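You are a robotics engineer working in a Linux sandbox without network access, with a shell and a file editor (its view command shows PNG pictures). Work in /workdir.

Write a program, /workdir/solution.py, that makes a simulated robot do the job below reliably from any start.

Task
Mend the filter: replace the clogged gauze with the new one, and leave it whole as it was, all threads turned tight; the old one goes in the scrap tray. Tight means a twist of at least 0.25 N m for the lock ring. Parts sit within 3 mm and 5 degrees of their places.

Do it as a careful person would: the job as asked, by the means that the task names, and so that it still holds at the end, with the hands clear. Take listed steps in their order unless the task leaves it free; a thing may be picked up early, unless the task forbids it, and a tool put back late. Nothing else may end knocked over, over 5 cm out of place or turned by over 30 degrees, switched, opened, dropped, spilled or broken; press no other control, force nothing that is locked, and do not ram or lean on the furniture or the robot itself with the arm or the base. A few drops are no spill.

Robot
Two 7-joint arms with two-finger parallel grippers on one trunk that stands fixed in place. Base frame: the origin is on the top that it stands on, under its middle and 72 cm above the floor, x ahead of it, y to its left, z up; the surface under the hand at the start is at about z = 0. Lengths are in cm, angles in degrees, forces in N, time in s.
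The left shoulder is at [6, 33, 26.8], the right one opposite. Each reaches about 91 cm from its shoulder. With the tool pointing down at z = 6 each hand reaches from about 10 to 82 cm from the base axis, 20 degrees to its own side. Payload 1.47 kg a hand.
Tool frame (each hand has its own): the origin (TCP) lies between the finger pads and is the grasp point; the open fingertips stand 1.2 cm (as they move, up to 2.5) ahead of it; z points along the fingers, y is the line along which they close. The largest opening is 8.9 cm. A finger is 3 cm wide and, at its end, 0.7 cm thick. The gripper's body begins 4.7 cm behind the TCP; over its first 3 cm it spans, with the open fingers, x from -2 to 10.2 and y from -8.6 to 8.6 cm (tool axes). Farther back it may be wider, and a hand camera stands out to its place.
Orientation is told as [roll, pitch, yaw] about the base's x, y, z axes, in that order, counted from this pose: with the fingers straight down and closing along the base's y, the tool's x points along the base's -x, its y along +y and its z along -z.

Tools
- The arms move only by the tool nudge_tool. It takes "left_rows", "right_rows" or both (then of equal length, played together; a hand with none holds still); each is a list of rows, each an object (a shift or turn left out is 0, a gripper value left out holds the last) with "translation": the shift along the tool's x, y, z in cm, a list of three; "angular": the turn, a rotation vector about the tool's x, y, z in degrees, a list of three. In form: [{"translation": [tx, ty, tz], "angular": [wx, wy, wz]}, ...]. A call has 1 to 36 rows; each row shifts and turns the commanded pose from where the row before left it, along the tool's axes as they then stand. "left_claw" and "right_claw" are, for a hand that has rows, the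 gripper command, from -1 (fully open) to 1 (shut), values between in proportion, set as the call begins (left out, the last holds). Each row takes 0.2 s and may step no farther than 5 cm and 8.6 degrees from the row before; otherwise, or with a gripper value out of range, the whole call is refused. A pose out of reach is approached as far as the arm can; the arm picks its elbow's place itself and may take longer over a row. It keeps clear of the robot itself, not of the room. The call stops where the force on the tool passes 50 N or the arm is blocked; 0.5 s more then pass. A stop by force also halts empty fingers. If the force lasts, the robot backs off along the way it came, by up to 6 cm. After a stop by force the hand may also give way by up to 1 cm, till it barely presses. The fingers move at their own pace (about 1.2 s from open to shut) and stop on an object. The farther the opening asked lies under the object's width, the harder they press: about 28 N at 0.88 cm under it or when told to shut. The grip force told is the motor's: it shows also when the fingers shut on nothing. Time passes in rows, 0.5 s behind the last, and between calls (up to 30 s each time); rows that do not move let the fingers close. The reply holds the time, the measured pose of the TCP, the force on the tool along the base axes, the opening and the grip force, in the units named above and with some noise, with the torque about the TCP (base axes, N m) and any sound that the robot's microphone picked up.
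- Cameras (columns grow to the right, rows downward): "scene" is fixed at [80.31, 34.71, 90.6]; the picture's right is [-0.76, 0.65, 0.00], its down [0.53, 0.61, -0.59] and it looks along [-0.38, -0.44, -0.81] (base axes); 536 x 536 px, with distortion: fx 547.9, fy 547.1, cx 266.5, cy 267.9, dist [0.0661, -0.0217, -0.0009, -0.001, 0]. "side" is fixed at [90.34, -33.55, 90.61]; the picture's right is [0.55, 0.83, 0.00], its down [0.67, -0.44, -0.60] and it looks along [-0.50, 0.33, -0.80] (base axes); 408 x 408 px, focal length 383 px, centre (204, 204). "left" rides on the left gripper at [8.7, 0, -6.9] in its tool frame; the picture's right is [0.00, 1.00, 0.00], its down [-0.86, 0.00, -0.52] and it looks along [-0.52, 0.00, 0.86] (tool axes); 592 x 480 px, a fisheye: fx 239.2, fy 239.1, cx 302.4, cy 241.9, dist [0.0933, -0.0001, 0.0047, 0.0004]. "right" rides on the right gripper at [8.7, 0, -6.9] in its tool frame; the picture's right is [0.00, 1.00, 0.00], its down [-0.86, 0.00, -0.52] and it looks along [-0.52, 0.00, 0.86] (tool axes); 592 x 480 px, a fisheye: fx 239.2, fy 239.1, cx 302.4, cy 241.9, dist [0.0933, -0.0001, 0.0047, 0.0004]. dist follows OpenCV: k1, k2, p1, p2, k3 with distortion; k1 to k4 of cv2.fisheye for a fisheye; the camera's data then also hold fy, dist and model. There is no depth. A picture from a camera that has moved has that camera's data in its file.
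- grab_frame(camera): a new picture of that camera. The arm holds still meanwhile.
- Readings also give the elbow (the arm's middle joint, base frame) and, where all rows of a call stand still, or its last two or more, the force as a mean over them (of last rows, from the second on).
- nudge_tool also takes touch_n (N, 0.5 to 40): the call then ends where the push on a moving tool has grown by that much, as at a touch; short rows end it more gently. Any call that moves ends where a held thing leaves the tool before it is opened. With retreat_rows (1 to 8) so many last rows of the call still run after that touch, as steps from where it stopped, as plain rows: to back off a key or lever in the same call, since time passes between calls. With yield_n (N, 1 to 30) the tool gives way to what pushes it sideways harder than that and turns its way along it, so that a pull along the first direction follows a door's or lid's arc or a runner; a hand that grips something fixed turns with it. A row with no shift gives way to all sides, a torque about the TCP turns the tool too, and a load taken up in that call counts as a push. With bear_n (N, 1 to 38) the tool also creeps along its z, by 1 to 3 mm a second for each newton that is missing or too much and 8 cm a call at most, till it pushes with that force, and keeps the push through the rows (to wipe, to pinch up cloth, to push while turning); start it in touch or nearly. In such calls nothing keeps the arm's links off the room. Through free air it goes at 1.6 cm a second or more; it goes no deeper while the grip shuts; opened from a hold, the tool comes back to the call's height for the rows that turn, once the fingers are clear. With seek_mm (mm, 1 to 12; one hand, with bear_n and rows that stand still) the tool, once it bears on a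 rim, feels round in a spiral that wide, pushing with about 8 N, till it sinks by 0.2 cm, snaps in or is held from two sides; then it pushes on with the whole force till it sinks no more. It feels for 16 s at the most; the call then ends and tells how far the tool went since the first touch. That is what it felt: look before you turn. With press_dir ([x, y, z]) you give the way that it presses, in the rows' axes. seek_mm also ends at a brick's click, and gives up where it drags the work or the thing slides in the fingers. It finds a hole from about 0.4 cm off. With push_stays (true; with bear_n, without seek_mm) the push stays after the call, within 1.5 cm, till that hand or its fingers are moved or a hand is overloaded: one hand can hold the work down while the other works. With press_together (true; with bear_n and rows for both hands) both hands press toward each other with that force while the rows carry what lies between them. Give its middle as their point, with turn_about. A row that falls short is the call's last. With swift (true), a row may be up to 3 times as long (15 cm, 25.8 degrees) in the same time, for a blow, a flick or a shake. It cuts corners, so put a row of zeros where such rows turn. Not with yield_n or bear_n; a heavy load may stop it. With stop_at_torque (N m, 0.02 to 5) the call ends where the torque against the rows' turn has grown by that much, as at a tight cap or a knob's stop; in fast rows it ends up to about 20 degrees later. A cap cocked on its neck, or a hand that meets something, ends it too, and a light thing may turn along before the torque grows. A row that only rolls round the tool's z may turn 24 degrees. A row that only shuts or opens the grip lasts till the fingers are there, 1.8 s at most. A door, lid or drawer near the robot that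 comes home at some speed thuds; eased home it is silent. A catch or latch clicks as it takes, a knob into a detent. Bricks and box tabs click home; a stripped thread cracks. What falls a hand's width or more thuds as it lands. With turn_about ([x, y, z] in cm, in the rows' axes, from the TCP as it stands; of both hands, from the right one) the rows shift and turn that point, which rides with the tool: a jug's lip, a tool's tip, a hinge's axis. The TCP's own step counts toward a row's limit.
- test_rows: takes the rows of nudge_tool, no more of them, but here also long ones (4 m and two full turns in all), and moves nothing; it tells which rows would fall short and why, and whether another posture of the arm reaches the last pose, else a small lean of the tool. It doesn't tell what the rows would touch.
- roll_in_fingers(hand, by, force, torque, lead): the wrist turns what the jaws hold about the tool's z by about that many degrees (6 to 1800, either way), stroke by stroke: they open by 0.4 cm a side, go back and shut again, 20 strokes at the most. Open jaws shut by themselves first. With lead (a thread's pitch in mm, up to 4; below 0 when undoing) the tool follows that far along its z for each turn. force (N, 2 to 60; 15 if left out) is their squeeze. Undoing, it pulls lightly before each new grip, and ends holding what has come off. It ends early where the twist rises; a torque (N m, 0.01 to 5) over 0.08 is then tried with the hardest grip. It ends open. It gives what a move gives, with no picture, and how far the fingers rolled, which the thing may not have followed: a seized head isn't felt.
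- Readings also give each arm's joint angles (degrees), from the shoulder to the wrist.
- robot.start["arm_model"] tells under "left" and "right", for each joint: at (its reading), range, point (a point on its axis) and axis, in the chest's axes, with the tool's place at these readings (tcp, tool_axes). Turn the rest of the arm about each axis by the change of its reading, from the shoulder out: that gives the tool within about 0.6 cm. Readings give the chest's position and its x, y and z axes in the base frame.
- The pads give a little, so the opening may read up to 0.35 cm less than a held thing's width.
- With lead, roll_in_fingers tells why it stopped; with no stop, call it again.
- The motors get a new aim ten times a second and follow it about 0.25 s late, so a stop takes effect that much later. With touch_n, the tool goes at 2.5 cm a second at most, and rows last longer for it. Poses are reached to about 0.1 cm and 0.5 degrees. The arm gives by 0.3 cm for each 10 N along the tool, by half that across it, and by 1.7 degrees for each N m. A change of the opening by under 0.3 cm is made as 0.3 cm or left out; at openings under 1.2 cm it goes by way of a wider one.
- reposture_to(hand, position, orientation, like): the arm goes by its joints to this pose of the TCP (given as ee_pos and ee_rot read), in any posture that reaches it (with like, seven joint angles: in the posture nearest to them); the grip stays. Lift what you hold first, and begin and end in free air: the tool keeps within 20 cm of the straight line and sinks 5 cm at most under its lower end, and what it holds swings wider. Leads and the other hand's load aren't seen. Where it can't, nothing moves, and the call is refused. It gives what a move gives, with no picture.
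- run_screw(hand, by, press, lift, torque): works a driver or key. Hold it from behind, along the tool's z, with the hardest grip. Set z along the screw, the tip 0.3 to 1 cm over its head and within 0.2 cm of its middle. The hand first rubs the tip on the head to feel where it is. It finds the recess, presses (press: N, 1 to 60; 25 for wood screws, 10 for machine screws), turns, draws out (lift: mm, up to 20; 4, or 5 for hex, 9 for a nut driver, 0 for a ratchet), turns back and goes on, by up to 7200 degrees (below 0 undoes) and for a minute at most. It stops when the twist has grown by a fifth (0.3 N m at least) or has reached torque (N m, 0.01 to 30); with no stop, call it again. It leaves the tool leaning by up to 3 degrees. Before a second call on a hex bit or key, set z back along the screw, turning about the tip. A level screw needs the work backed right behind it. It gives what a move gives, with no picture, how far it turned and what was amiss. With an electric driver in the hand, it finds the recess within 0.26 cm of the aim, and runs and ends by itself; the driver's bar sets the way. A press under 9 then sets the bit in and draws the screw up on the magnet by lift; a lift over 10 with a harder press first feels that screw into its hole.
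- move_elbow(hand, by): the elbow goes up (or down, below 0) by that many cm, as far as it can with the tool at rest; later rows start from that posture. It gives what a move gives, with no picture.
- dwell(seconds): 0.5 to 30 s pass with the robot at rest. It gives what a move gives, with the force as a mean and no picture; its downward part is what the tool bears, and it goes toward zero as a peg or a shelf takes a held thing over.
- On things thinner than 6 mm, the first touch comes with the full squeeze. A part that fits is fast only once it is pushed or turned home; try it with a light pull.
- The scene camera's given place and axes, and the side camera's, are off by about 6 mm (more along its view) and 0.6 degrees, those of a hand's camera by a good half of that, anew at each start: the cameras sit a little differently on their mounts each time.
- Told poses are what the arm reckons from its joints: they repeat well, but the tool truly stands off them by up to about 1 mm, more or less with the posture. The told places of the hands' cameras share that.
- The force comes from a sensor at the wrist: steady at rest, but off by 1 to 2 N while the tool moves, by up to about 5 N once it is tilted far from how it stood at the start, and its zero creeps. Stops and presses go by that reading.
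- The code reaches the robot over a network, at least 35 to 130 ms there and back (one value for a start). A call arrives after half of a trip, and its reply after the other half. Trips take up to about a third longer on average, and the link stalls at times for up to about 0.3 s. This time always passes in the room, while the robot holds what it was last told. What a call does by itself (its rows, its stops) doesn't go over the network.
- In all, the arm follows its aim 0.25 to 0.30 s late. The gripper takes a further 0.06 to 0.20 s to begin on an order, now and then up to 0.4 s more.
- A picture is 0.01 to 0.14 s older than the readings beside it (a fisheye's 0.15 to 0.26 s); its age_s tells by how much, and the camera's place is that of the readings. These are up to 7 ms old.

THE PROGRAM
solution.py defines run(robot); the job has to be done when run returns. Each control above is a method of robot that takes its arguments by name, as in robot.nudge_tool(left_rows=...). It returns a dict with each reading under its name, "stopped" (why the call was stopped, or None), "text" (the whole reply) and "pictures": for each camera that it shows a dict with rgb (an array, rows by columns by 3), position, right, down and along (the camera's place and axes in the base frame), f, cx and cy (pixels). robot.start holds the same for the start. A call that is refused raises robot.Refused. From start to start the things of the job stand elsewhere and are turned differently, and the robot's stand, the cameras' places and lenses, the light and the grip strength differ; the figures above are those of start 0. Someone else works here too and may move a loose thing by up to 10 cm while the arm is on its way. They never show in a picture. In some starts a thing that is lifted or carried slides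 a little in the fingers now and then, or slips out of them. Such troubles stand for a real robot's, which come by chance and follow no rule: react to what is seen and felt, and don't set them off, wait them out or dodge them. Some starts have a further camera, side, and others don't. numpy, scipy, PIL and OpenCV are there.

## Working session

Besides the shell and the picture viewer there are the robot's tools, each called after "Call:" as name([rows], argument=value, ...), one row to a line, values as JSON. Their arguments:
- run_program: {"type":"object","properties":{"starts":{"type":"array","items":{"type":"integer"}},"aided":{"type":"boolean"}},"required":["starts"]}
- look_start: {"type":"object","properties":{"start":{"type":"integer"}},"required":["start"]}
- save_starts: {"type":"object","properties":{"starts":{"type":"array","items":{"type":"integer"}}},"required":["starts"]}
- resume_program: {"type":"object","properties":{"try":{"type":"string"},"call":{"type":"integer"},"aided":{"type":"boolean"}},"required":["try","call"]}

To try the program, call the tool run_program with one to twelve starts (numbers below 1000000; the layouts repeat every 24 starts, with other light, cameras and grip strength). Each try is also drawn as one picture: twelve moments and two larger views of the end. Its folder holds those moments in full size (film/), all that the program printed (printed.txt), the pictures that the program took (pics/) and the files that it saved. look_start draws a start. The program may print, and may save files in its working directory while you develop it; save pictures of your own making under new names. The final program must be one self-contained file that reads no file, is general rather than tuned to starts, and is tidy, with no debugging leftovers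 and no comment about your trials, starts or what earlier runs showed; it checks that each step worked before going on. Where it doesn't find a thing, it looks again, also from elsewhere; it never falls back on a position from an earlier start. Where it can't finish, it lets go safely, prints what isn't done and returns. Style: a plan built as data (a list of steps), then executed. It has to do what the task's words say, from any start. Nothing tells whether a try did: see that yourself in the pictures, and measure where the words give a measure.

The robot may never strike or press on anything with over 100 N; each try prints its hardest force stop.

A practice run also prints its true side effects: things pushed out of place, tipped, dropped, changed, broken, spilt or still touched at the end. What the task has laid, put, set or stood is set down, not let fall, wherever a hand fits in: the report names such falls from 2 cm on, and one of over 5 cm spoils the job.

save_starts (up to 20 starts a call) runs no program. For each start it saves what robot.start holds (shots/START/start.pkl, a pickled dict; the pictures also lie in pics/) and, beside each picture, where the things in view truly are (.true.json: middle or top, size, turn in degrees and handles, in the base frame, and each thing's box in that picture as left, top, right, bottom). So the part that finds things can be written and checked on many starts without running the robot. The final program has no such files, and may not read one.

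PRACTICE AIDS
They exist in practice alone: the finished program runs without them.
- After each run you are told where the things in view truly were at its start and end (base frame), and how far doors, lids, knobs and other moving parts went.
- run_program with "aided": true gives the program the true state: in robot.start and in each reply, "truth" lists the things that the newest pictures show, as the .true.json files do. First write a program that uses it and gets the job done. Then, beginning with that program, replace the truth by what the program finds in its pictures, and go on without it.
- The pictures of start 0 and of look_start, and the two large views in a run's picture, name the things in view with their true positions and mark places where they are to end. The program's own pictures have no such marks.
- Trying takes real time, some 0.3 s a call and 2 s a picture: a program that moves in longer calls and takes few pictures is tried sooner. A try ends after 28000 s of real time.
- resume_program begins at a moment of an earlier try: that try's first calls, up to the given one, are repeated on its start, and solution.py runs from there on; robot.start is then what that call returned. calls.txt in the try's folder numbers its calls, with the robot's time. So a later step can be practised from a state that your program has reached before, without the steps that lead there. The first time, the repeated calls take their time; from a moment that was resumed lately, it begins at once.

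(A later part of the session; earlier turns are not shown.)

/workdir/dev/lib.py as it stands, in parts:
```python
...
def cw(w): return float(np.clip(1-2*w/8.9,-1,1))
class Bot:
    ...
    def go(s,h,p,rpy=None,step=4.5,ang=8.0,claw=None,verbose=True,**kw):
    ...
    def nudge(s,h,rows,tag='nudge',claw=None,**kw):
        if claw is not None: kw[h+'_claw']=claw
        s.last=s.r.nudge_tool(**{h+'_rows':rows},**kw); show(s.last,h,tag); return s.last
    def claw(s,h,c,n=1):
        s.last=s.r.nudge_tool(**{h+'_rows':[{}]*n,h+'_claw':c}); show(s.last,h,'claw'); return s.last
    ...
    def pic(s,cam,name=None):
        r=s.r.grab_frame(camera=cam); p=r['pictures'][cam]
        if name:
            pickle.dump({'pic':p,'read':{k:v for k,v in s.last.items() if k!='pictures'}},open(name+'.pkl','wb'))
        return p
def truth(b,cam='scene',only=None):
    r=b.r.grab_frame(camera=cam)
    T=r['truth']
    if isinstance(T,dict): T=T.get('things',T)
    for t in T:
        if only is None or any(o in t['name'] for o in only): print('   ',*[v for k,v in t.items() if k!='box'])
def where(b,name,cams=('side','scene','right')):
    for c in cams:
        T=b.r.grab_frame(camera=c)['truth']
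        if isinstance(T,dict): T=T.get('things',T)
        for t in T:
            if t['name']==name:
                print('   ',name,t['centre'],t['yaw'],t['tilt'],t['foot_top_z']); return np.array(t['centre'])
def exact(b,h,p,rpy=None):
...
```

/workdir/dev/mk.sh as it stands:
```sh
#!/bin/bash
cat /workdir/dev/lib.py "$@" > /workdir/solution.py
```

View /workdir/view/a.png

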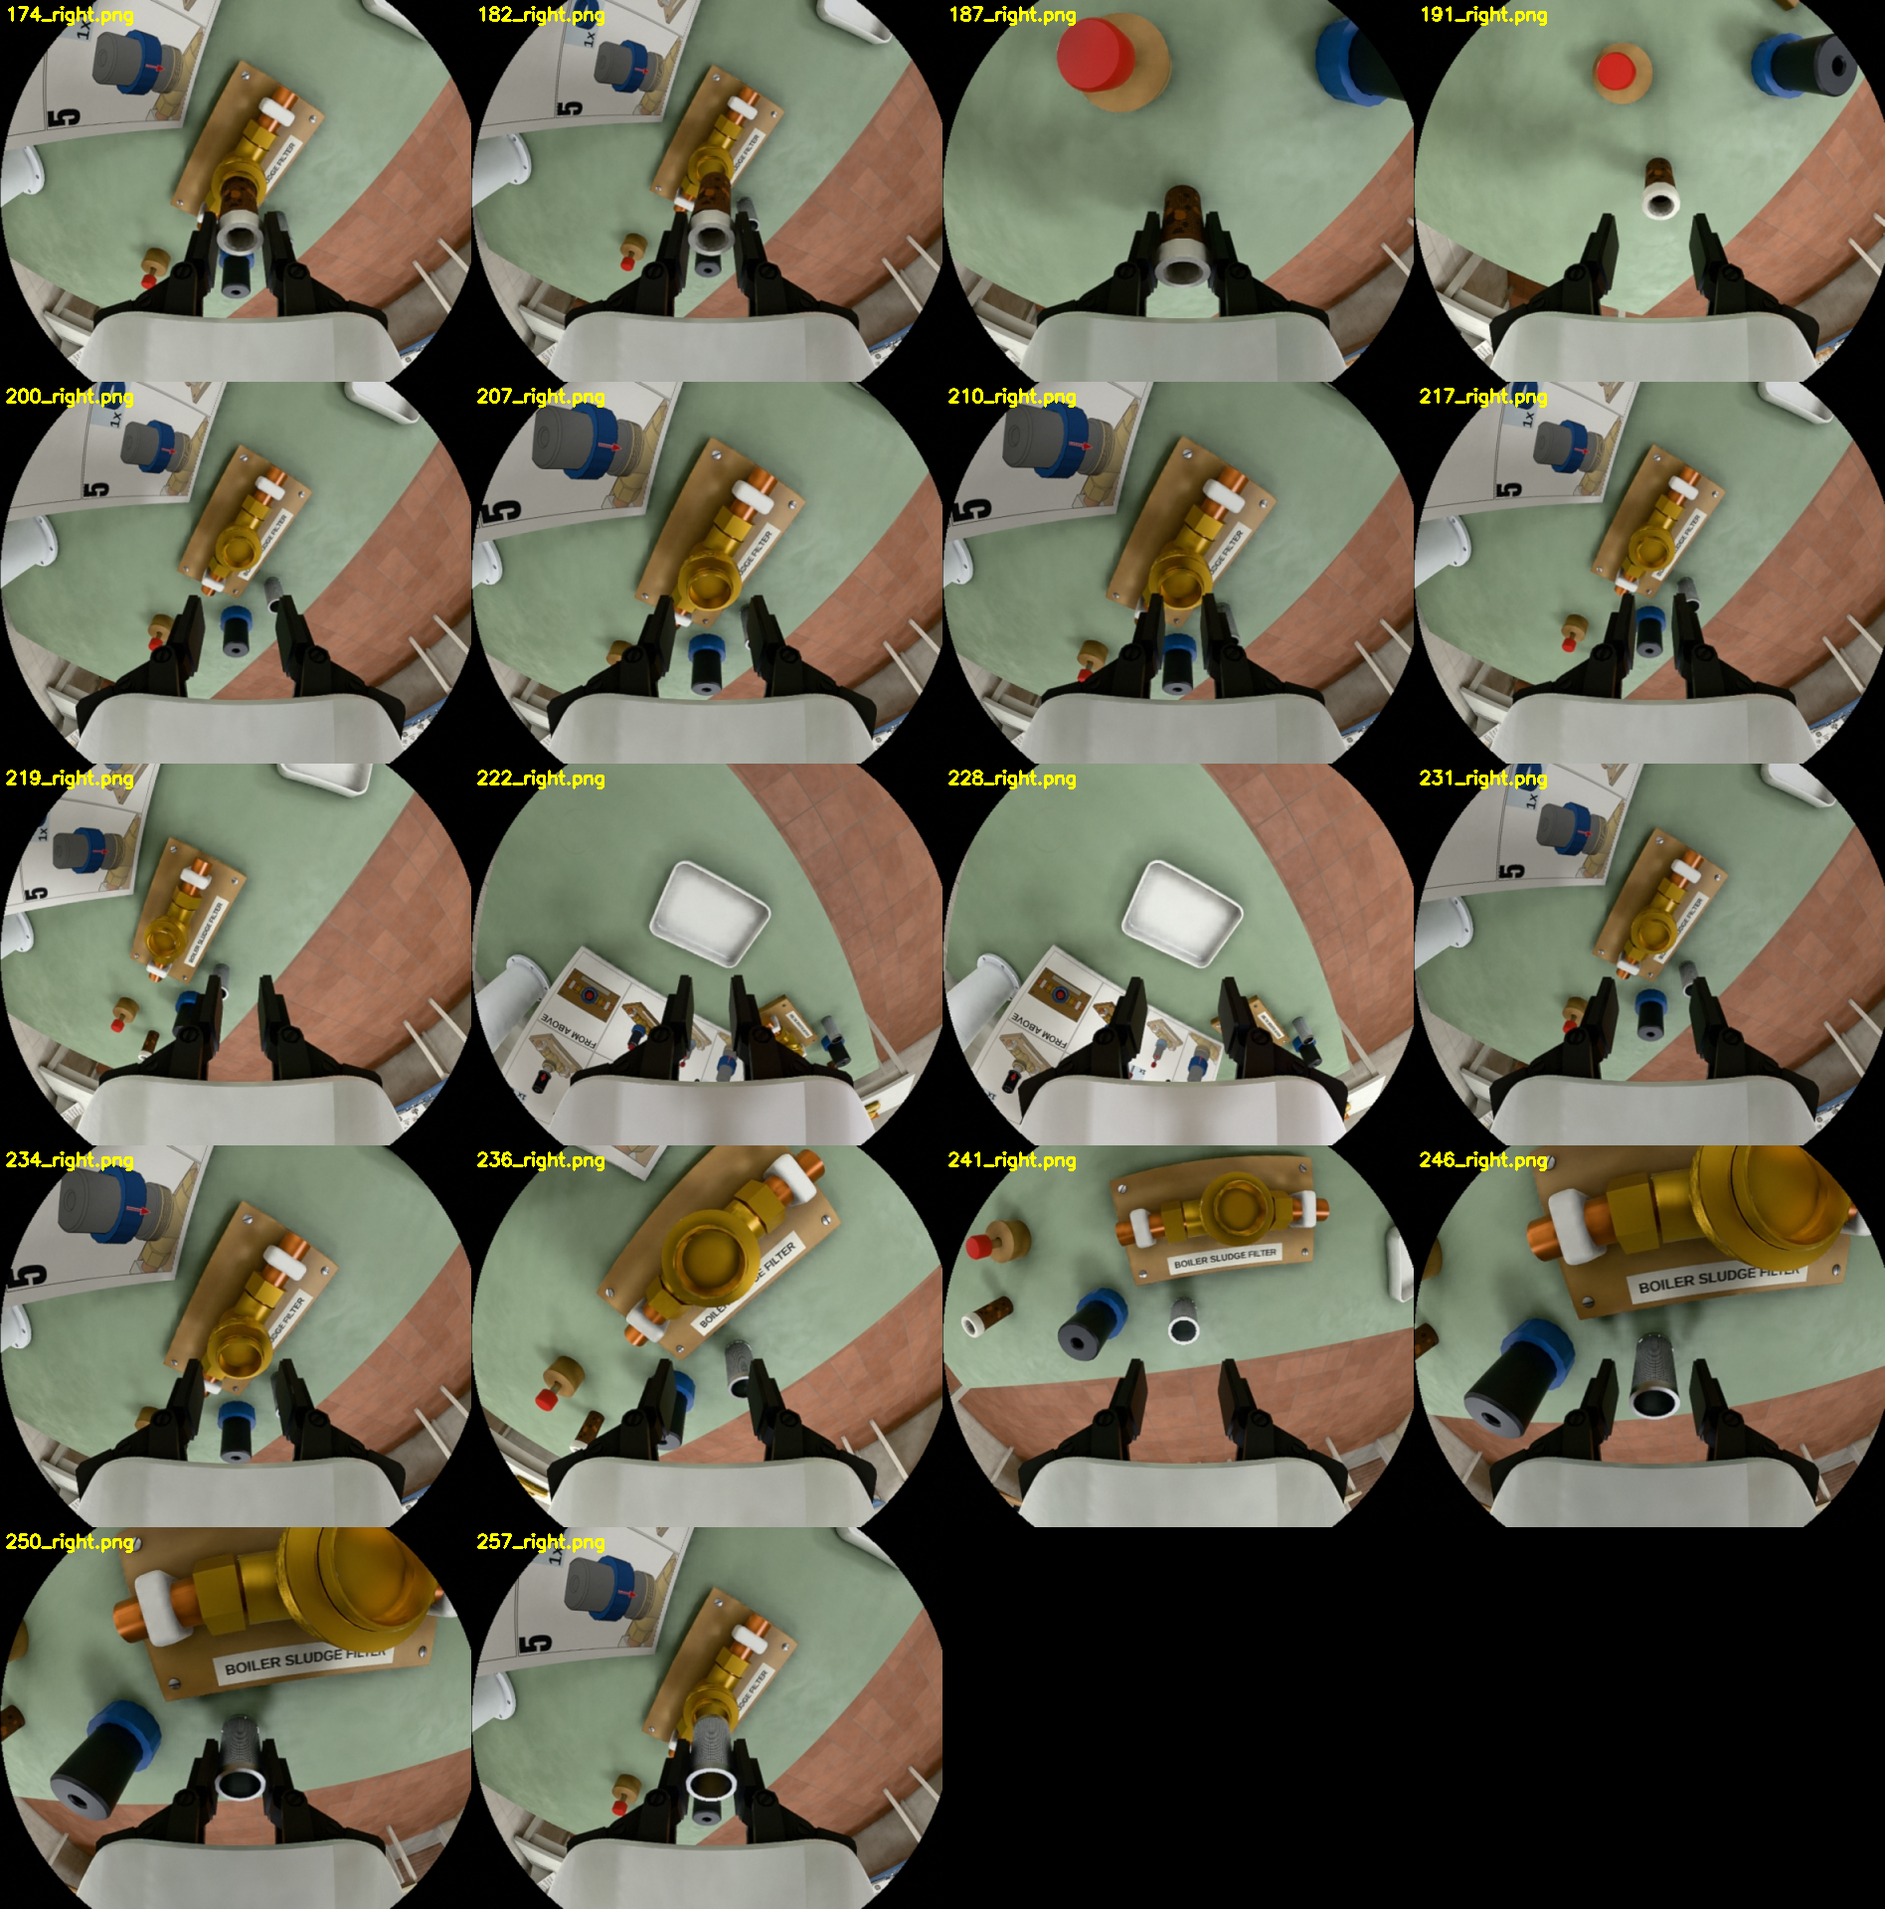

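```bash
cd /workdir; cat > dev/e8.py <<'E'
def run(robot):
    b=Bot(robot); h='right'
    exact(b,h,[41,-15,18],[0,0,-60]); b.claw(h,cw(5))
    exact(b,h,[41,-15,15.55])
    b.claw(h,cw(2.8)); b.claw(h,cw(2.8),2); b.pic(h)
    for z in (16,17,19):
        r=b.go(h,[41,-15,z],touch_n=12)
        if r['stopped']: break
    where(b,'flow baffle'); c=where(b,'clogged gauze'); b.pic(h)
    if c[2]>10.2: return
    b.go(h,[44,-48,19]); b.go(h,[44,-48,5]); b.go(h,[44,-48,2],touch_n=2,step=0.3); b.pic(h)
    b.claw(h,cw(5)); b.claw(h,cw(5),1); b.go(h,[44,-48,12]); b.pic(h);  bf=where(b,'flow baffle')
    b.go(h,[44,-46,19]);exact(b,h,[41,-15,19]); b.pic(h); exact(b,h,[41,-15,12.5]); b.pic(h)
    b.claw(h,cw(2.5)); b.claw(h,cw(2.5),2); b.pic(h)
    for z in (13,15,19):
        r=b.go(h,[41,-15,z],touch_n=12)
        if r['stopped']: break
    where(b,'clogged gauze'); b.pic(h)
    b.go(h,[45.6,16,19],[0,0,-130]); b.pic(h); b.go(h,[45.6,16,8]);b.go(h,[45.6,16,4],touch_n=2,step=0.3)
    b.claw(h,cw(5)); b.claw(h,cw(5),1); b.go(h,[45.6,16,19]); b.pic(h); where(b,'clogged gauze')
    b.go(h,[50.5,-20.4,19],[0,0,-10]); exact(b,h,[50.5,-20.4,5.5])
    b.claw(h,cw(2.5)); b.claw(h,cw(2.5),2)
    b.go(h,[50.5,-20.4,15]); exact(b,h,[41,-15,15],[0,0,-60]); where(b,'gauze')
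    print('probe spigot')
    exact(b,h,[41.5,-15,15]); b.go(h,[41.5,-15,12],touch_n=2,step=0.2)
    for dx in (0.3,0.2,0.1,0):
        exact(b,h,[41+dx,-15,14.3]); b.go(h,[41+dx,-15,12],touch_n=2,step=0.2); where(b,'gauze')
    b.claw(h,cw(5)); b.claw(h,cw(5),1); b.go(h,[41,-15,19]); b.pic(h); where(b,'gauze')
    b.go(h,[bf[0],bf[1],19]); exact(b,h,[bf[0],bf[1],3.45]); b.claw(h,cw(2.8)); b.claw(h,cw(2.8),2); b.pic(h)
    b.go(h,[bf[0],bf[1],18]); exact(b,h,[41,-15,17.2]); b.pic(h); where(b,'flow baffle')
    for dx in (0.5,0.3,0.2,0.1,0):
        exact(b,h,[41+dx,-15,16.8]); b.go(h,[41+dx,-15,15],touch_n=2,step=0.2); where(b,'flow baffle'); where(b,'gauze')
    b.claw(h,cw(5)); b.claw(h,cw(5),1); b.go(h,[41,-15,19]); b.pic(h); where(b,'flow baffle'); where(b,'gauze')
E
dev/mk.sh dev/e8.py
```

```text
(no output)
```

Call:
resume_program(try="runs/009_start0", call=125, aided=true)

```text
start 0: the program ran to its end; ended at 190 s after 16 calls; force stops 0; side effects: sf baffle is still touched; picture: runs/011_start0/film.png
truly, at the start (base frame, cm): gauze middle [50.5, -20.4, 2.9], turned -143.0 degrees; filter canister middle [41.0, -15.0, 11.3], turned 90.0 degrees; magnet rod middle [41.0, -15.0, 13.9], turned 90.0 degrees; lock ring middle [41.0, -15.0, 7.3], turned 90.0 degrees; scrap top [45.6, 16.0, 0.4], turned 111.0 degrees; magnet stand middle [37.0, -39.0, 1.5], turned 90.0 degrees; leaflet middle [20.0, 4.4, 13.3], turned 100.0 degrees; scrap tray middle [45.6, 16.0, 1.3], turned 111.0 degrees
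truly, at the end (base frame, cm): gauze middle [50.5, -20.4, 2.9], turned -143.0 degrees; flow baffle middle [41.0, -15.0, 16.4], turned 90.0 degrees; filter canister middle [48.9, -30.1, 3.9], turned -151.0 degrees; magnet rod middle [37.1, -39.0, 3.6], turned 60.0 degrees; lock ring middle [48.9, -30.1, 1.2], turned -114.0 degrees; clogged gauze middle [41.0, -15.0, 12.9], turned 90.0 degrees; scrap top [45.6, 16.0, 0.4], turned 111.0 degrees; magnet stand middle [37.0, -39.0, 1.5], turned 90.0 degrees; leaflet middle [20.0, 4.4, 13.3], turned 100.0 degrees; scrap tray middle [45.6, 16.0, 1.3], turned 111.0 degrees
exact2 t 180.7 r [41.01, -15.04, 17.98] [0.0, 0.2, -60.3] F [-0.3, 0.3, 0.3] T [-0.07, -0.05, 0.01] w 6.43 g 0.2 q [15, -11, 12, 137, 3, 54, -95] 
claw t 181.9 r [41.0, -15.04, 17.98] [0.0, 0.2, -60.3] F [-0.4, 0.4, 0.0] T [-0.08, -0.07, 0.0] w 4.96 g 0.1 q [15, -11, 12, 137, 3, 54, -95] 
exact0 t 183.9 r [40.98, -15.0, 15.58] [0.0, 0.2, -60.3] F [-0.7, 0.0, 0.2] T [-0.02, -0.1, 0.01] w 4.96 g 0.0 q [15, -9, 12, 139, 3, 50, -95] 
claw t 185.3 r [40.98, -15.0, 15.58] [0.0, 0.2, -60.3] F [-0.5, 0.2, 0.1] T [-0.05, -0.08, 0.0] w 3.12 g 18.6 q [15, -9, 12, 139, 3, 50, -95] 
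claw t 186.3 r [40.98, -15.0, 15.58] [0.0, 0.2, -60.3] F [-0.6, 0.2, 0.4] T [-0.05, -0.1, 0.0] w 3.12 g 18.9 q [15, -9, 12, 139, 3, 50, -95] 
go t 187.3 r [41.02, -14.91, 15.98] [0.0, 0.2, -60.3] F [-0.4, 0.5, -0.1] T [-0.1, -0.06, 0.01] w 3.12 g 18.7 q [15, -9, 12, 139, 3, 50, -95] 
go t 188.4 r [40.94, -15.01, 17.01] [0.0, 0.2, -60.3] F [-0.8, 0.4, -0.1] T [-0.08, -0.12, 0.0] w 3.12 g 18.6 q [15, -11, 12, 138, 3, 52, -95] 
go t 189.8 r [40.98, -14.97, 19.03] [0.0, 0.2, -60.3] F [-0.6, 0.2, -0.5] T [-0.05, -0.09, 0.0] w 3.12 g 18.4 q [15, -12, 12, 136, 3, 56, -95] 
    flow baffle [41.0, -15.0, 16.4] 90.0 0 [15.5, 17.3]
    clogged gauze [41.0, -15.0, 12.9] 90.0 2 [9.9, 15.9]
```

```bash
cd /workdir; cut -c1-170 runs/011_start0/printed.txt | grep -v ^claw | sed 's/T \[[^]]*\]//; s/q \[[^]]*\]//' | head -60
```

```text
exact2 t 180.7 r [41.01, -15.04, 17.98] [0.0, 0.2, -60.3] F [-0.3, 0.3, 0.3]  w 6.43 g 0.2  
exact0 t 183.9 r [40.98, -15.0, 15.58] [0.0, 0.2, -60.3] F [-0.7, 0.0, 0.2]  w 4.96 g 0.0  
go t 187.3 r [41.02, -14.91, 15.98] [0.0, 0.2, -60.3] F [-0.4, 0.5, -0.1]  w 3.12 g 18.7  
go t 188.4 r [40.94, -15.01, 17.01] [0.0, 0.2, -60.3] F [-0.8, 0.4, -0.1]  w 3.12 g 18.6  
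go t 189.8 r [40.98, -14.97, 19.03] [0.0, 0.2, -60.3] F [-0.6, 0.2, -0.5]  w 3.12 g 18.4  
    flow baffle [41.0, -15.0, 16.4] 90.0 0 [15.5, 17.3]
    clogged gauze [41.0, -15.0, 12.9] 90.0 2 [9.9, 15.9]
```

```bash
cd /workdir; cat runs/011_start0/calls.txt | tail -17; cat > dev/e9.py <<'E'
def run(robot):
    b=Bot(robot); h='right'
    for i in range(12):
        b.nudge(h,[{'translation':[0,0,-0.1]},{}]); truth(b,h,['baffle','clogged'])
    for i in range(3):
        b.nudge(h,[{'translation':[0,0,-0.5]},{}]); truth(b,h,['baffle','clogged'])
E
dev/mk.sh dev/e9.py
```

```text
125 175.5 s nudge_tool
126 177.1 s nudge_tool
127 178.2 s dwell
128 179.5 s nudge_tool
129 180.7 s nudge_tool
130 181.9 s nudge_tool
131 182.8 s nudge_tool
132 183.9 s dwell
133 185.3 s nudge_tool
134 186.3 s nudge_tool
135 186.5 s grab_frame
136 187.3 s nudge_tool
137 188.4 s nudge_tool
138 189.8 s nudge_tool
139 189.9 s grab_frame
140 190.0 s grab_frame
141 190.2 s grab_frame
```

Call:
resume_program(try="runs/011_start0", call=134, aided=true)

```text
start 0: the program ran to its end; ended at 204 s after 30 calls; force stops 0; side effects: sf baffle is still touched; picture: runs/012_start0/film.png
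truly, at the start (base frame, cm): gauze middle [50.5, -20.4, 2.9], turned -143.0 degrees; filter canister middle [41.0, -15.0, 11.3], turned 90.0 degrees; magnet rod middle [41.0, -15.0, 13.9], turned 90.0 degrees; lock ring middle [41.0, -15.0, 7.3], turned 90.0 degrees; scrap top [45.6, 16.0, 0.4], turned 111.0 degrees; magnet stand middle [37.0, -39.0, 1.5], turned 90.0 degrees; leaflet middle [20.0, 4.4, 13.3], turned 100.0 degrees; scrap tray middle [45.6, 16.0, 1.3], turned 111.0 degrees
truly, at the end (base frame, cm): gauze middle [50.5, -20.4, 2.9], turned -143.0 degrees; flow baffle middle [41.1, -15.0, 15.7], turned 90.0 degrees; filter canister middle [48.9, -30.1, 3.9], turned -151.0 degrees; magnet rod middle [37.1, -39.0, 3.6], turned 60.0 degrees; lock ring middle [48.9, -30.1, 1.2], turned -114.0 degrees; clogged gauze middle [41.0, -15.0, 9.9], turned 90.0 degrees; scrap top [45.6, 16.0, 0.4], turned 111.0 degrees; magnet stand middle [37.0, -39.0, 1.5], turned 90.0 degrees; leaflet middle [20.0, 4.4, 13.3], turned 100.0 degrees; scrap tray middle [45.6, 16.0, 1.3], turned 111.0 degrees
8 q [15, -10, 12, 139, 3, 51, -95] 
    flow baffle [41.0, -15.0, 13.7] [3.2, 3.2, 1.8] 90.0 0 [12.8, 14.6]
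    clogged gauze [41.0, -15.0, 9.9] [2.9, 2.9, 5.8] 90.0 0 [7.0, 12.8]
nudge t 195.5 r [40.99, -14.99, 16.35] [0.0, 0.2, -60.3] F [-0.6, 0.6, 0.1] T [-0.11, -0.1, 0.0] w 3.12 g 18.9 q [15, -10, 12, 139, 3, 51, -95] 
    flow baffle [41.0, -15.0, 13.8] [3.2, 3.2, 1.8] 90.0 0 [12.9, 14.7]
    clogged gauze [41.0, -15.0, 9.9] [2.9, 2.9, 5.8] 90.0 0 [7.0, 12.8]
nudge t 196.7 r [41.0, -14.98, 16.42] [0.0, 0.2, -60.3] F [-0.6, 0.5, -0.2] T [-0.09, -0.1, 0.0] w 3.12 g 18.8 q [15, -10, 12, 139, 3, 51, -95] 
    flow baffle [41.0, -15.0, 13.9] [3.2, 3.2, 1.8] 90.0 0 [13.0, 14.8]
    clogged gauze [41.0, -15.0, 9.9] [2.9, 2.9, 5.8] 90.0 0 [7.0, 12.8]
nudge t 197.8 r [40.99, -14.96, 16.53] [0.0, 0.2, -60.3] F [-0.5, 0.7, -0.3] T [-0.12, -0.07, 0.01] w 3.12 g 18.5 q [15, -10, 12, 138, 3, 51, -95] 
    flow baffle [41.0, -15.0, 13.9] [3.2, 3.2, 1.8] 90.0 0 [13.0, 14.8]
    clogged gauze [41.0, -15.0, 9.9] [2.9, 2.9, 5.8] 90.0 0 [7.0, 12.8]
nudge t 199.0 r [41.0, -14.95, 16.62] [0.0, 0.2, -60.3] F [-0.8, -0.1, 0.1] T [-0.01, -0.12, 0.0] w 3.12 g 18.6 q [15, -10, 12, 138, 3, 52, -95] 
    flow baffle [41.1, -15.0, 14.0] [3.2, 3.2, 1.8] 90.0 0 [13.1, 14.9]
    clogged gauze [41.0, -15.0, 9.9] [2.9, 2.9, 5.8] 90.0 0 [7.0, 12.8]
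nudge t 200.2 r [40.97, -14.97, 16.81] [0.0, 0.2, -60.3] F [-0.4, 0.5, 0.1] T [-0.09, -0.06, 0.0] w 3.12 g 18.6 q [15, -10, 12, 138, 3, 52, -95] 
    flow baffle [41.1, -15.0, 14.2] [3.2, 3.2, 1.8] 90.0 0 [13.3, 15.1]
    clogged gauze [41.0, -15.0, 9.9] [2.9, 2.9, 5.8] 90.0 0 [7.0, 12.8]
nudge t 201.3 r [40.98, -14.96, 17.26] [0.0, 0.2, -60.3] F [-0.4, 0.5, 0.0] T [-0.1, -0.06, 0.01] w 3.12 g 18.4 q [15, -11, 12, 138, 3, 53, -95] 
    flow baffle [41.1, -15.0, 14.7] [3.2, 3.2, 1.8] 90.0 0 [13.8, 15.6]
    clogged gauze [41.0, -15.0, 9.9] [2.9, 2.9, 5.8] 90.0 0 [7.0, 12.8]
nudge t 202.5 r [41.0, -14.97, 17.77] [0.0, 0.2, -60.3] F [-0.4, 0.5, 0.2] T [-0.09, -0.08, 0.0] w 3.12 g 18.8 q [15, -11, 12, 137, 3, 54, -95] 
    flow baffle [41.0, -15.0, 15.2] [3.2, 3.2, 1.8] 90.0 0 [14.3, 16.1]
    clogged gauze [41.0, -15.0, 9.9] [2.9, 2.9, 5.8] 90.0 0 [7.0, 12.8]
nudge t 203.7 r [40.99, -14.97, 18.3] [0.0, 0.2, -60.3] F [-0.4, 0.7, -0.2] T [-0.11, -0.05, 0.01] w 3.12 g 18.5 q [15, -12, 12, 137, 3, 55, -95] 
    flow baffle [41.1, -15.0, 15.7] [3.2, 3.2, 1.8] 90.0 0 [14.8, 16.6]
    clogged gauze [41.0, -15.0, 9.9] [2.9, 2.9, 5.8] 90.0 0 [7.0, 12.8]
```

```bash
cd /workdir; cut -c1-110 runs/012_start0/printed.txt | head -24; python3 - <<'E'
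import cv2,numpy as np
a=cv2.imread('runs/010_start0/pics/250_right.png')[200:400,200:400]
b=cv2.imread('runs/009_start0/pics/159_right.png')[50:250,200:400]
c=cv2.imread('runs/010_start0/pics/236_right.png')[50:250,200:400]
d=cv2.imread('runs/003_start0/pics/012_left.png')[190:320,160:290]
e=cv2.imread('runs/009_start0/pics/145_right.png')[50:250,350:550]
f=cv2.imread('runs/010_start0/pics/187_right.png')[200:400,200:400]
I=[cv2.resize(x,(600,600),interpolation=cv2.INTER_CUBIC) for x in (a,b,c,d[::-1,::-1],e,f)]
cv2.imwrite('view/a.png',np.vstack([np.hstack(I[:3]),np.hstack(I[3:])]))
E
```

```text
nudge t 187.4 r [40.99, -14.99, 15.67] [0.0, 0.2, -60.3] F [-0.5, 0.3, 0.0] T [-0.05, -0.07, 0.01] w 3.12 g 18
    flow baffle [41.0, -15.0, 13.1] [3.2, 3.2, 1.8] 90.0 0 [12.2, 14.0]
    clogged gauze [41.0, -15.0, 9.9] [2.9, 2.9, 5.8] 90.0 0 [7.0, 12.8]
nudge t 188.6 r [40.99, -15.0, 15.78] [0.0, 0.2, -60.3] F [-0.4, 0.3, -0.3] T [-0.07, -0.07, 0.0] w 3.12 g 18.
    flow baffle [41.0, -15.0, 13.2] [3.2, 3.2, 1.8] 90.0 0 [12.3, 14.1]
    clogged gauze [41.0, -15.0, 9.9] [2.9, 2.9, 5.8] 90.0 0 [7.0, 12.8]
nudge t 189.7 r [41.01, -14.98, 15.87] [0.0, 0.2, -60.3] F [-0.7, 0.4, 0.1] T [-0.07, -0.12, 0.01] w 3.12 g 18
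    flow baffle [41.0, -15.0, 13.3] [3.2, 3.2, 1.8] 90.0 0 [12.4, 14.2]
    clogged gauze [41.0, -15.0, 9.9] [2.9, 2.9, 5.8] 90.0 0 [7.0, 12.8]
nudge t 190.9 r [41.01, -14.98, 15.98] [0.0, 0.2, -60.3] F [-0.6, 0.2, 0.4] T [-0.04, -0.09, 0.0] w 3.12 g 18.
    flow baffle [41.0, -15.0, 13.4] [3.2, 3.2, 1.8] 90.0 0 [12.5, 14.3]
    clogged gauze [41.0, -15.0, 9.9] [2.9, 2.9, 5.8] 90.0 0 [7.0, 12.8]
nudge t 192.0 r [40.98, -14.96, 16.05] [0.0, 0.2, -60.3] F [-0.9, 0.1, 0.3] T [-0.03, -0.14, 0.0] w 3.12 g 19.
    flow baffle [41.0, -15.0, 13.5] [3.2, 3.2, 1.8] 90.0 0 [12.6, 14.4]
    clogged gauze [41.0, -15.0, 9.9] [2.9, 2.9, 5.8] 90.0 0 [7.0, 12.8]
nudge t 193.2 r [40.98, -14.96, 16.15] [0.0, 0.2, -60.3] F [-0.8, 0.3, -0.1] T [-0.08, -0.13, 0.0] w 3.12 g 19
    flow baffle [41.0, -15.0, 13.6] [3.2, 3.2, 1.8] 90.0 0 [12.7, 14.5]
    clogged gauze [41.0, -15.0, 9.9] [2.9, 2.9, 5.8] 90.0 0 [7.0, 12.8]
nudge t 194.3 r [40.99, -14.96, 16.25] [0.0, 0.2, -60.3] F [-0.7, 0.2, -0.1] T [-0.06, -0.11, -0.01] w 3.12 g 
    flow baffle [41.0, -15.0, 13.7] [3.2, 3.2, 1.8] 90.0 0 [12.8, 14.6]
    clogged gauze [41.0, -15.0, 9.9] [2.9, 2.9, 5.8] 90.0 0 [7.0, 12.8]
nudge t 195.5 r [40.99, -14.99, 16.35] [0.0, 0.2, -60.3] F [-0.6, 0.6, 0.1] T [-0.11, -0.1, 0.0] w 3.12 g 18.9
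    flow baffle [41.0, -15.0, 13.8] [3.2, 3.2, 1.8] 90.0 0 [12.9, 14.7]
    clogged gauze [41.0, -15.0, 9.9] [2.9, 2.9, 5.8] 90.0 0 [7.0, 12.8]
```

View /workdir/view/a.png

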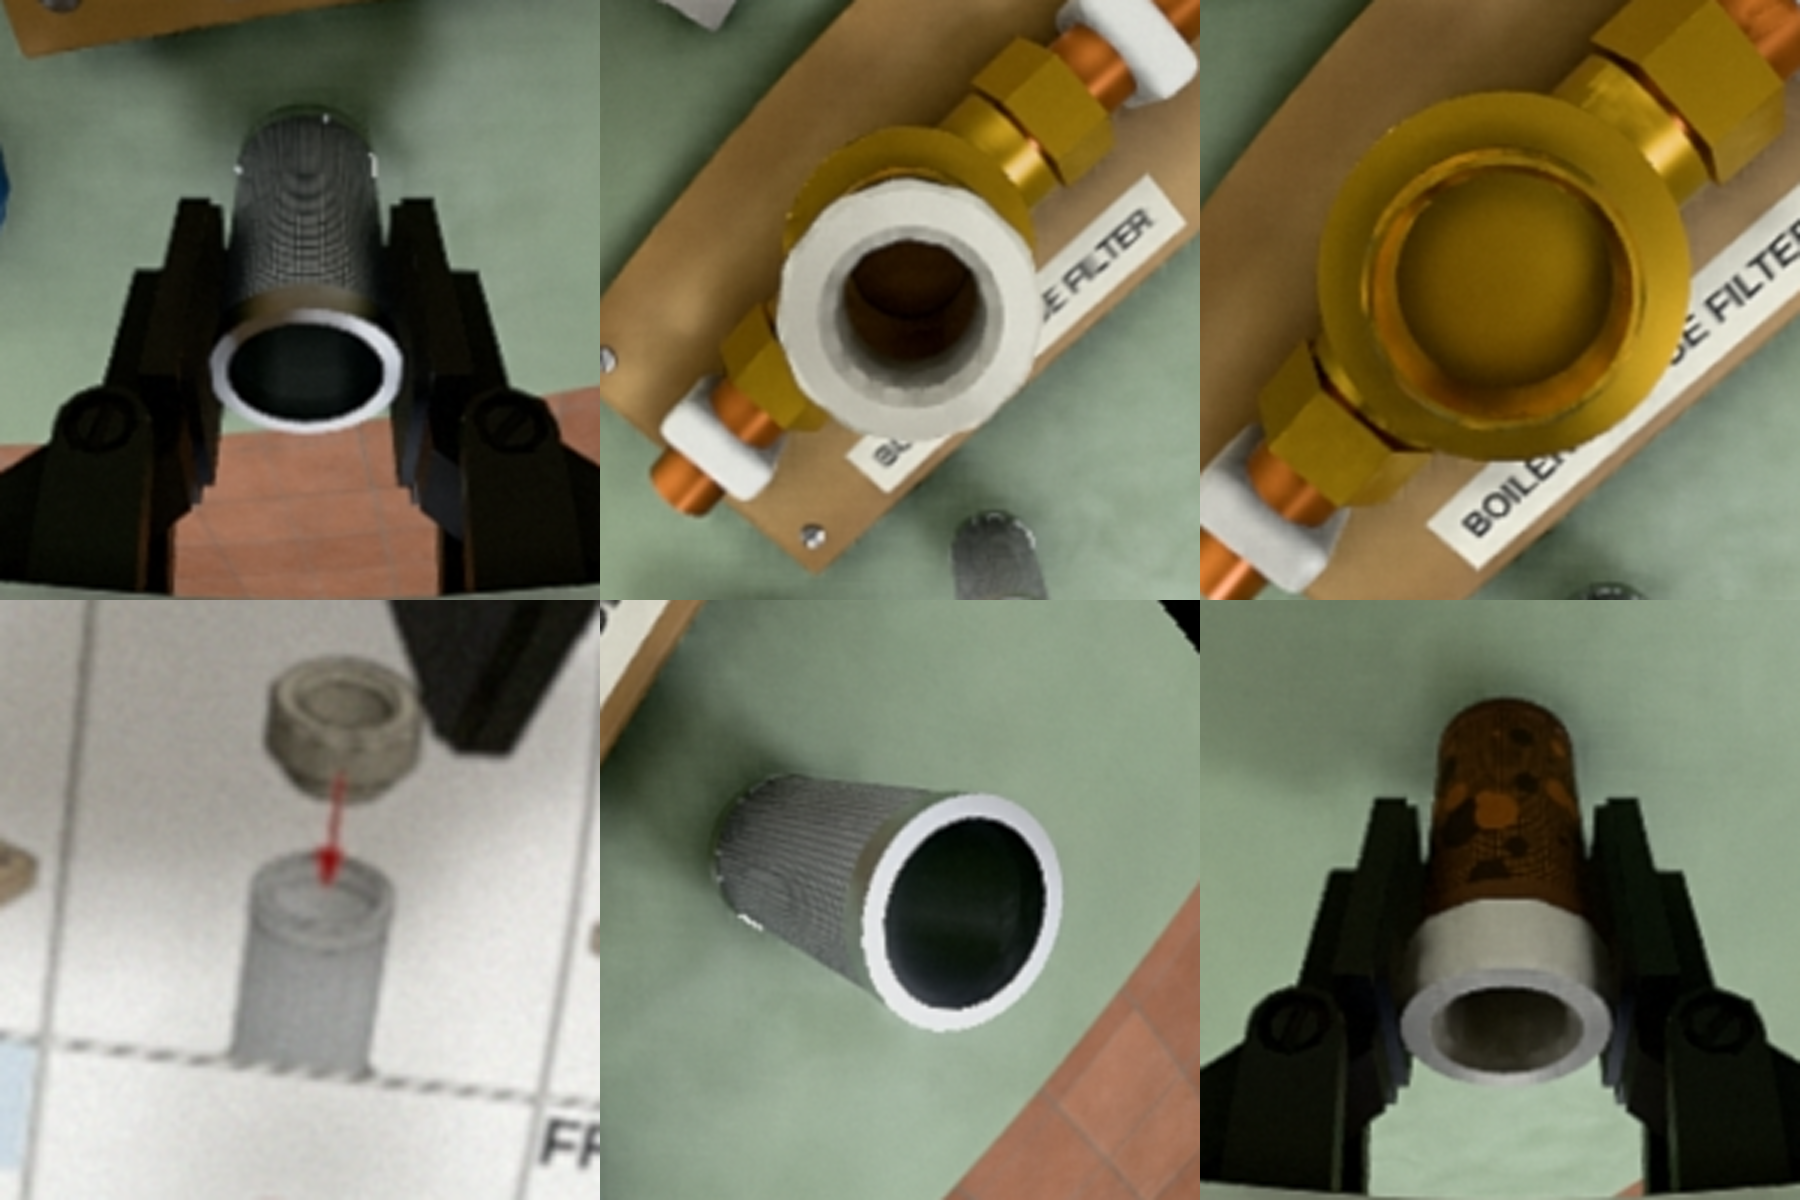

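```bash
cd /workdir; tail -2 runs/012_start0/calls.txt; cat > dev/e10.py <<'E'
def run(robot):
    b=Bot(robot); h='right'
    b.go(h,[44,-48,19]); b.go(h,[44,-48,5]); b.go(h,[44,-48,2],touch_n=2,step=0.3); b.pic(h)
    b.claw(h,cw(5)); b.claw(h,cw(5),1); b.go(h,[44,-48,12]); b.pic(h);  bf=where(b,'flow baffle')
    b.go(h,[44,-46,19]);exact(b,h,[41,-15,19]); b.pic(h); exact(b,h,[41,-15,12.5]); b.pic(h)
    b.claw(h,cw(2.5)); b.claw(h,cw(2.5),2); b.pic(h)
    for z in (13,15,19):
        r=b.go(h,[41,-15,z],touch_n=12)
        if r['stopped']: break
    where(b,'clogged gauze'); b.pic(h)
    b.go(h,[45.6,16,19],[0,0,-130]); b.pic(h); b.go(h,[45.6,16,8]);b.go(h,[45.6,16,4],touch_n=2,step=0.3)
    b.claw(h,cw(5)); b.claw(h,cw(5),1); b.go(h,[45.6,16,19]); b.pic(h); where(b,'clogged gauze')
    b.go(h,[50.5,-20.4,19],[0,0,-10]); exact(b,h,[50.5,-20.4,5.5])
    b.claw(h,cw(2.5)); b.claw(h,cw(2.5),2)
    b.go(h,[50.5,-20.4,15]); exact(b,h,[41,-15,15],[0,0,-60]); where(b,'gauze')
    print('probe spigot')
    for dx in (0.5,0.35,0.25,0.15,0):
        b.go(h,[41,-15,14.3],verbose=False); exact(b,h,[41+dx,-15,14.3]); b.go(h,[41+dx,-15,12],touch_n=2,step=0.1); where(b,'gauze')
    b.claw(h,cw(5)); b.claw(h,cw(5),1); b.go(h,[41,-15,19]); b.pic(h); where(b,'gauze')
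    b.go(h,[bf[0],bf[1],19]); exact(b,h,[bf[0],bf[1],3.45]); b.claw(h,cw(2.8)); b.claw(h,cw(2.8),2); b.pic(h)
    b.go(h,[bf[0],bf[1],18]); exact(b,h,[41,-15,17.2]); b.pic(h); where(b,'flow baffle')
    for dx in (0.5,0.35,0.25,0.15,0):
        b.go(h,[41,-15,16.8],step=0.1,verbose=False); exact(b,h,[41+dx,-15,16.8]); b.go(h,[41+dx,-15,15],touch_n=2,step=0.1); where(b,'flow baffle'); where(b,'gauze')
    b.claw(h,cw(5)); b.claw(h,cw(5),1); b.go(h,[41,-15,19]); b.pic(h); where(b,'flow baffle'); where(b,'gauze')
E
dev/mk.sh dev/e10.py
```

```text
163 203.7 s nudge_tool
164 203.8 s grab_frame
```

Call:
resume_program(try="runs/012_start0", call=163, aided=true)

```text
start 0: the program ran to its end; ended at 383 s after 152 calls; force stops 0; side effects: none; picture: runs/013_start0/film.png
truly, at the start (base frame, cm): gauze middle [50.5, -20.4, 2.9], turned -143.0 degrees; filter canister middle [41.0, -15.0, 11.3], turned 90.0 degrees; magnet rod middle [41.0, -15.0, 13.9], turned 90.0 degrees; lock ring middle [41.0, -15.0, 7.3], turned 90.0 degrees; scrap top [45.6, 16.0, 0.4], turned 111.0 degrees; magnet stand middle [37.0, -39.0, 1.5], turned 90.0 degrees; leaflet middle [20.0, 4.4, 13.3], turned 100.0 degrees; scrap tray middle [45.6, 16.0, 1.3], turned 111.0 degrees
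truly, at the end (base frame, cm): gauze middle [41.0, -15.0, 9.9], turned 167.0 degrees; flow baffle middle [41.0, -15.0, 13.0], turned 87.0 degrees; filter canister middle [48.9, -30.1, 3.9], turned -151.0 degrees; magnet rod middle [37.1, -39.0, 3.6], turned 60.0 degrees; lock ring middle [48.9, -30.1, 1.2], turned -114.0 degrees; clogged gauze middle [45.8, 16.0, 3.3], turned 21.0 degrees; scrap top [45.6, 16.0, 0.4], turned 111.0 degrees; magnet stand middle [37.0, -39.0, 1.5], turned 90.0 degrees; leaflet middle [20.0, 4.4, 13.3], turned 100.0 degrees; scrap tray middle [45.6, 16.0, 1.3], turned 111.0 degrees
-60.2] F [-0.5, 0.5, 0.2] T [-0.1, -0.1, 0.01] w 3.12 g 18.1 q [6, -10, 20, 138, 4, 52, -96] 
go t 345.9 r [41.34, -14.97, 16.19] [-0.2, 0.1, -60.2] F [-0.2, 0.5, 0.6] T [-0.08, -0.03, 0.01] w 3.12 g 18.0 q [6, -9, 21, 138, 4, 51, -96] stopped in row 10 (right hand): the force on the tool changed by as much as was asked; the commanded pose now 
    flow baffle [41.4, -14.9, 13.7] 87.0 0 [12.8, 14.6]
    gauze [41.0, -15.0, 9.9] 167.0 0 [7.0, 12.8]
exact2 t 353.9 r [41.21, -14.98, 16.71] [-0.2, 0.1, -60.2] F [-0.4, 0.4, 0.3] T [-0.07, -0.07, 0.01] w 3.12 g 18.0 q [6, -10, 20, 138, 5, 52, -96] 
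go t 356.3 r [41.23, -14.96, 16.19] [-0.2, 0.1, -60.2] F [-0.5, 0.7, 0.8] T [-0.12, -0.07, 0.0] w 3.12 g 18.2 q [6, -10, 20, 138, 4, 51, -96] stopped in row 9 (right hand): the force on the tool changed by as much as was asked; the commanded pose now l
    flow baffle [41.3, -14.9, 13.7] 87.0 0 [12.8, 14.6]
    gauze [41.0, -15.0, 9.9] 167.0 0 [7.0, 12.8]
exact2 t 364.3 r [41.28, -14.94, 16.81] [-0.2, 0.1, -60.2] F [-0.9, 0.4, -0.2] T [-0.08, -0.15, 0.02] w 3.12 g 17.8 q [6, -10, 20, 138, 4, 52, -96] 
go t 366.8 r [41.23, -15.0, 16.2] [-0.2, 0.1, -60.2] F [-0.6, 0.4, 0.8] T [-0.09, -0.1, 0.01] w 3.12 g 18.5 q [6, -10, 20, 138, 4, 51, -96] stopped in row 9 (right hand): the force on the tool changed by as much as was asked; the commanded pose now l
    flow baffle [41.3, -14.9, 13.7] 87.0 0 [12.8, 14.6]
    gauze [41.0, -15.0, 9.9] 167.0 0 [7.0, 12.8]
exact2 t 374.7 r [40.99, -15.06, 16.84] [-0.2, 0.1, -60.2] F [-0.7, 0.5, 0.1] T [-0.09, -0.1, 0.01] w 3.12 g 18.3 q [6, -11, 20, 138, 5, 52, -96] 
go t 379.0 r [41.02, -15.06, 15.51] [-0.2, 0.1, -60.2] F [-0.8, 0.9, 1.0] T [-0.14, -0.15, 0.01] w 3.12 g 17.9 q [6, -9, 20, 139, 4, 50, -96] stopped in row 18 (right hand): the force on the tool changed by as much as was asked; the commanded pose now 
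    flow baffle [41.0, -15.0, 13.0] 87.0 0 [12.1, 13.9]
    gauze [41.0, -15.0, 9.9] 167.0 0 [7.0, 12.8]
claw t 380.4 r [41.02, -15.06, 15.5] [-0.2, 0.1, -60.2] F [-0.7, 0.6, 0.5] T [-0.11, -0.12, 0.01] w 5.04 g 0.0 q [6, -9, 20, 139, 4, 50, -96] 
claw t 381.3 r [41.03, -15.06, 15.5] [-0.2, 0.1, -60.2] F [-0.9, 0.7, 0.5] T [-0.12, -0.16, 0.01] w 5.04 g 0.0 q [6, -9, 20, 139, 4, 50, -96] 
go t 382.1 r [40.92, -15.01, 18.98] [-0.1, 0.1, -60.2] F [-0.7, 0.6, 0.2] T [-0.1, -0.12, 0.0] w 5.04 g 0.1 q [7, -13, 20, 136, 5, 56, -97] 
    flow baffle [41.0, -15.0, 13.0] 87.0 0 [12.1, 13.9]
    gauze [41.0, -15.0, 9.9] 167.0 0 [7.0, 12.8]
```

```bash
cd /workdir; cut -c1-170 runs/013_start0/printed.txt | grep -v ^claw | sed 's/T \[[^]]*\]//; s/q \[[^]]*\]//' | head -56
```

```text
go t 206.7 r [44.19, -47.94, 19.01] [0.0, 0.3, -60.3] F [-0.5, 0.5, 0.1]  w 3.12 g 18.3  
go t 208.1 r [44.19, -47.91, 5.06] [0.0, 0.2, -60.3] F [-0.3, 0.9, 0.3]  w 3.12 g 18.5  
go t 210.2 r [44.19, -47.93, 3.48] [0.0, 0.3, -60.3] F [-0.5, 0.5, 0.4]  w 3.12 g 18.2  stopped in row 7 (right han
go t 214.2 r [43.91, -48.0, 11.95] [0.1, 0.2, -60.3] F [-0.5, 0.2, -0.1]  w 4.96 g 0.1  
    flow baffle [44.2, -48.0, 0.9] 89.0 0 [0.0, 1.8]
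go t 215.5 r [43.82, -45.99, 19.01] [0.0, 0.1, -60.2] F [-0.5, 0.3, 0.3]  w 4.96 g 0.0  
exact2 t 222.6 r [40.98, -15.0, 19.01] [0.0, 0.2, -60.3] F [-0.5, 0.4, 0.0]  w 4.96 g 0.1  
exact0 t 224.9 r [41.01, -15.02, 12.52] [0.0, 0.2, -60.3] F [-0.3, 0.4, 0.4]  w 4.96 g 0.1  
go t 228.4 r [41.01, -15.03, 13.03] [0.1, 0.2, -60.2] F [-0.2, 1.0, -0.3]  w 2.88 g 18.6  
go t 229.9 r [41.03, -15.02, 15.01] [0.0, 0.2, -60.3] F [-1.0, 0.3, 0.0]  w 2.88 g 17.7  
go t 232.1 r [41.01, -15.05, 19.08] [0.0, 0.2, -60.3] F [-0.4, 0.3, -0.1]  w 2.88 g 18.7  
    clogged gauze [41.0, -15.0, 16.5] 90.0 0 [13.6, 19.4]
go t 234.8 r [45.48, 15.99, 18.92] [0.3, 0.1, -129.5] F [-0.5, 0.6, 0.1]  w 2.88 g 18.4  
go t 236.9 r [45.5, 16.04, 8.0] [0.3, 0.1, -129.5] F [-0.5, 0.2, -0.3]  w 2.88 g 18.6  
go t 239.5 r [45.6, 16.03, 5.93] [0.3, 0.1, -129.5] F [-1.2, 0.1, 0.6]  w 2.88 g 18.1  stopped in row 10 (right hand):
go t 243.7 r [45.58, 15.93, 18.94] [0.3, 0.1, -129.5] F [-0.4, 0.3, 0.4]  w 5.0 g 0.0  
    clogged gauze [45.8, 16.0, 3.3] 21.0 0 [0.4, 6.2]
go t 247.6 r [50.32, -20.52, 18.91] [0.2, 0.3, -10.3] F [-0.7, 0.5, 0.5]  w 5.0 g 0.0  
exact1 t 251.2 r [50.51, -20.39, 5.5] [0.1, 0.3, -10.4] F [-0.9, 0.3, 0.0]  w 5.0 g 0.1  
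go t 255.6 r [50.52, -20.36, 14.98] [0.1, 0.3, -10.4] F [-0.4, 0.5, -0.4]  w 2.88 g 15.8  
exact2 t 262.4 r [41.03, -15.03, 14.99] [-0.2, 0.1, -59.9] F [-0.4, 0.2, 0.0]  w 2.88 g 16.2  
    gauze [41.0, -15.0, 12.4] 168.0 0 [9.5, 15.3]
probe spigot
exact2 t 269.1 r [41.51, -15.03, 14.34] [-0.2, 0.1, -59.9] F [-0.7, 0.1, -0.1]  w 2.88 g 15.4  
go t 271.5 r [41.59, -14.99, 13.7] [-0.2, 0.1, -59.9] F [-0.7, 0.5, 1.1]  w 2.88 g 15.8  stopped in row 9 (right hand):
    gauze [41.6, -14.9, 11.1] 168.0 0 [8.2, 14.0]
exact2 t 278.1 r [41.36, -15.09, 14.34] [-0.2, 0.1, -59.9] F [-0.4, 0.3, -0.1]  w 2.88 g 15.5  
go t 280.5 r [41.37, -15.07, 13.69] [-0.2, 0.1, -59.9] F [-0.3, 0.3, 0.6]  w 2.88 g 16.1  stopped in row 9 (right hand
    gauze [41.4, -15.0, 11.1] 168.0 0 [8.2, 14.0]
exact0 t 283.4 r [41.23, -15.02, 14.33] [-0.2, 0.1, -59.9] F [-0.5, 0.2, 0.1]  w 2.88 g 16.6  
go t 285.8 r [41.24, -15.03, 13.66] [-0.2, 0.1, -59.9] F [-0.8, 0.0, -0.1]  w 2.88 g 15.8  stopped in row 9 (right han
    gauze [41.2, -15.0, 11.1] 168.0 0 [8.2, 14.0]
exact1 t 289.9 r [41.15, -15.02, 14.33] [-0.2, 0.1, -59.9] F [-0.4, 0.9, 0.0]  w 2.88 g 16.2  
go t 292.3 r [41.18, -15.0, 13.63] [-0.2, 0.1, -59.9] F [-0.8, 0.3, 0.3]  w 2.88 g 16.9  stopped in row 9 (right hand)
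    gauze [41.2, -15.0, 11.0] 168.0 0 [8.1, 13.9]
exact2 t 298.9 r [41.01, -15.06, 14.34] [-0.2, 0.1, -59.9] F [-1.0, 0.3, 0.2]  w 2.88 g 16.3  
go t 303.6 r [41.02, -15.03, 12.5] [-0.2, 0.1, -59.9] F [-0.4, 0.3, 0.6]  w 2.88 g 16.2  stopped in row 20 (right hand
    gauze [41.0, -15.0, 9.9] 168.0 0 [7.0, 12.8]
go t 306.8 r [40.95, -15.03, 19.0] [-0.1, 0.1, -60.2] F [-0.6, 0.7, 0.6]  w 5.0 g 0.0  
    gauze [41.0, -15.0, 9.9] 167.0 0 [7.0, 12.8]
go t 310.1 r [44.03, -47.9, 18.94] [-0.2, 0.1, -60.2] F [-0.6, 0.5, 0.3]  w 5.0 g 0.1  
exact2 t 317.1 r [44.25, -48.04, 3.47] [-0.2, 0.2, -60.2] F [-0.5, 0.6, 0.2]  w 5.0 g 0.1  
go t 321.7 r [44.16, -47.97, 17.91] [-0.2, 0.1, -60.2] F [-0.2, 0.5, 0.3]  w 3.12 g 17.9  
exact2 t 330.3 r [40.91, -15.02, 17.15] [-0.2, 0.1, -60.2] F [-0.7, 0.4, 0.2]  w 3.12 g 18.4  
    flow baffle [40.9, -15.0, 14.7] 87.0 0 [13.8, 15.6]
exact1 t 335.1 r [41.49, -14.98, 16.79] [-0.2, 0.1, -60.2] F [-0.6, 0.2, 0.1]  w 3.12 g 17.9  
go t 337.6 r [41.51, -14.98, 16.21] [-0.2, 0.1, -60.2] F [-0.3, 0.6, 0.5]  w 3.12 g 18.6  stopped in row 9 (right hand)
    flow baffle [41.5, -14.9, 13.7] 87.0 0 [12.8, 14.6]
    gauze [41.0, -15.0, 9.9] 167.0 0 [7.0, 12.8]
exact1 t 343.2 r [41.31, -14.98, 16.83] [-0.2, 0.1, -60.2] F [-0.5, 0.5, 0.2]  w 3.12 g 18.1  
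go t 345.9 r [41.34, -14.97, 16.19] [-0.2, 0.1, -60.2] F [-0.2, 0.5, 0.6]  w 3.12 g 18.0  stopped in row 10 (right han
    flow baffle [41.4, -14.9, 13.7] 87.0 0 [12.8, 14.6]
    gauze [41.0, -15.0, 9.9] 167.0 0 [7.0, 12.8]
exact2 t 353.9 r [41.21, -14.98, 16.71] [-0.2, 0.1, -60.2] F [-0.4, 0.4, 0.3]  w 3.12 g 18.0  
go t 356.3 r [41.23, -14.96, 16.19] [-0.2, 0.1, -60.2] F [-0.5, 0.7, 0.8]  w 3.12 g 18.2  stopped in row 9 (right hand
    flow baffle [41.3, -14.9, 13.7] 87.0 0 [12.8, 14.6]
```

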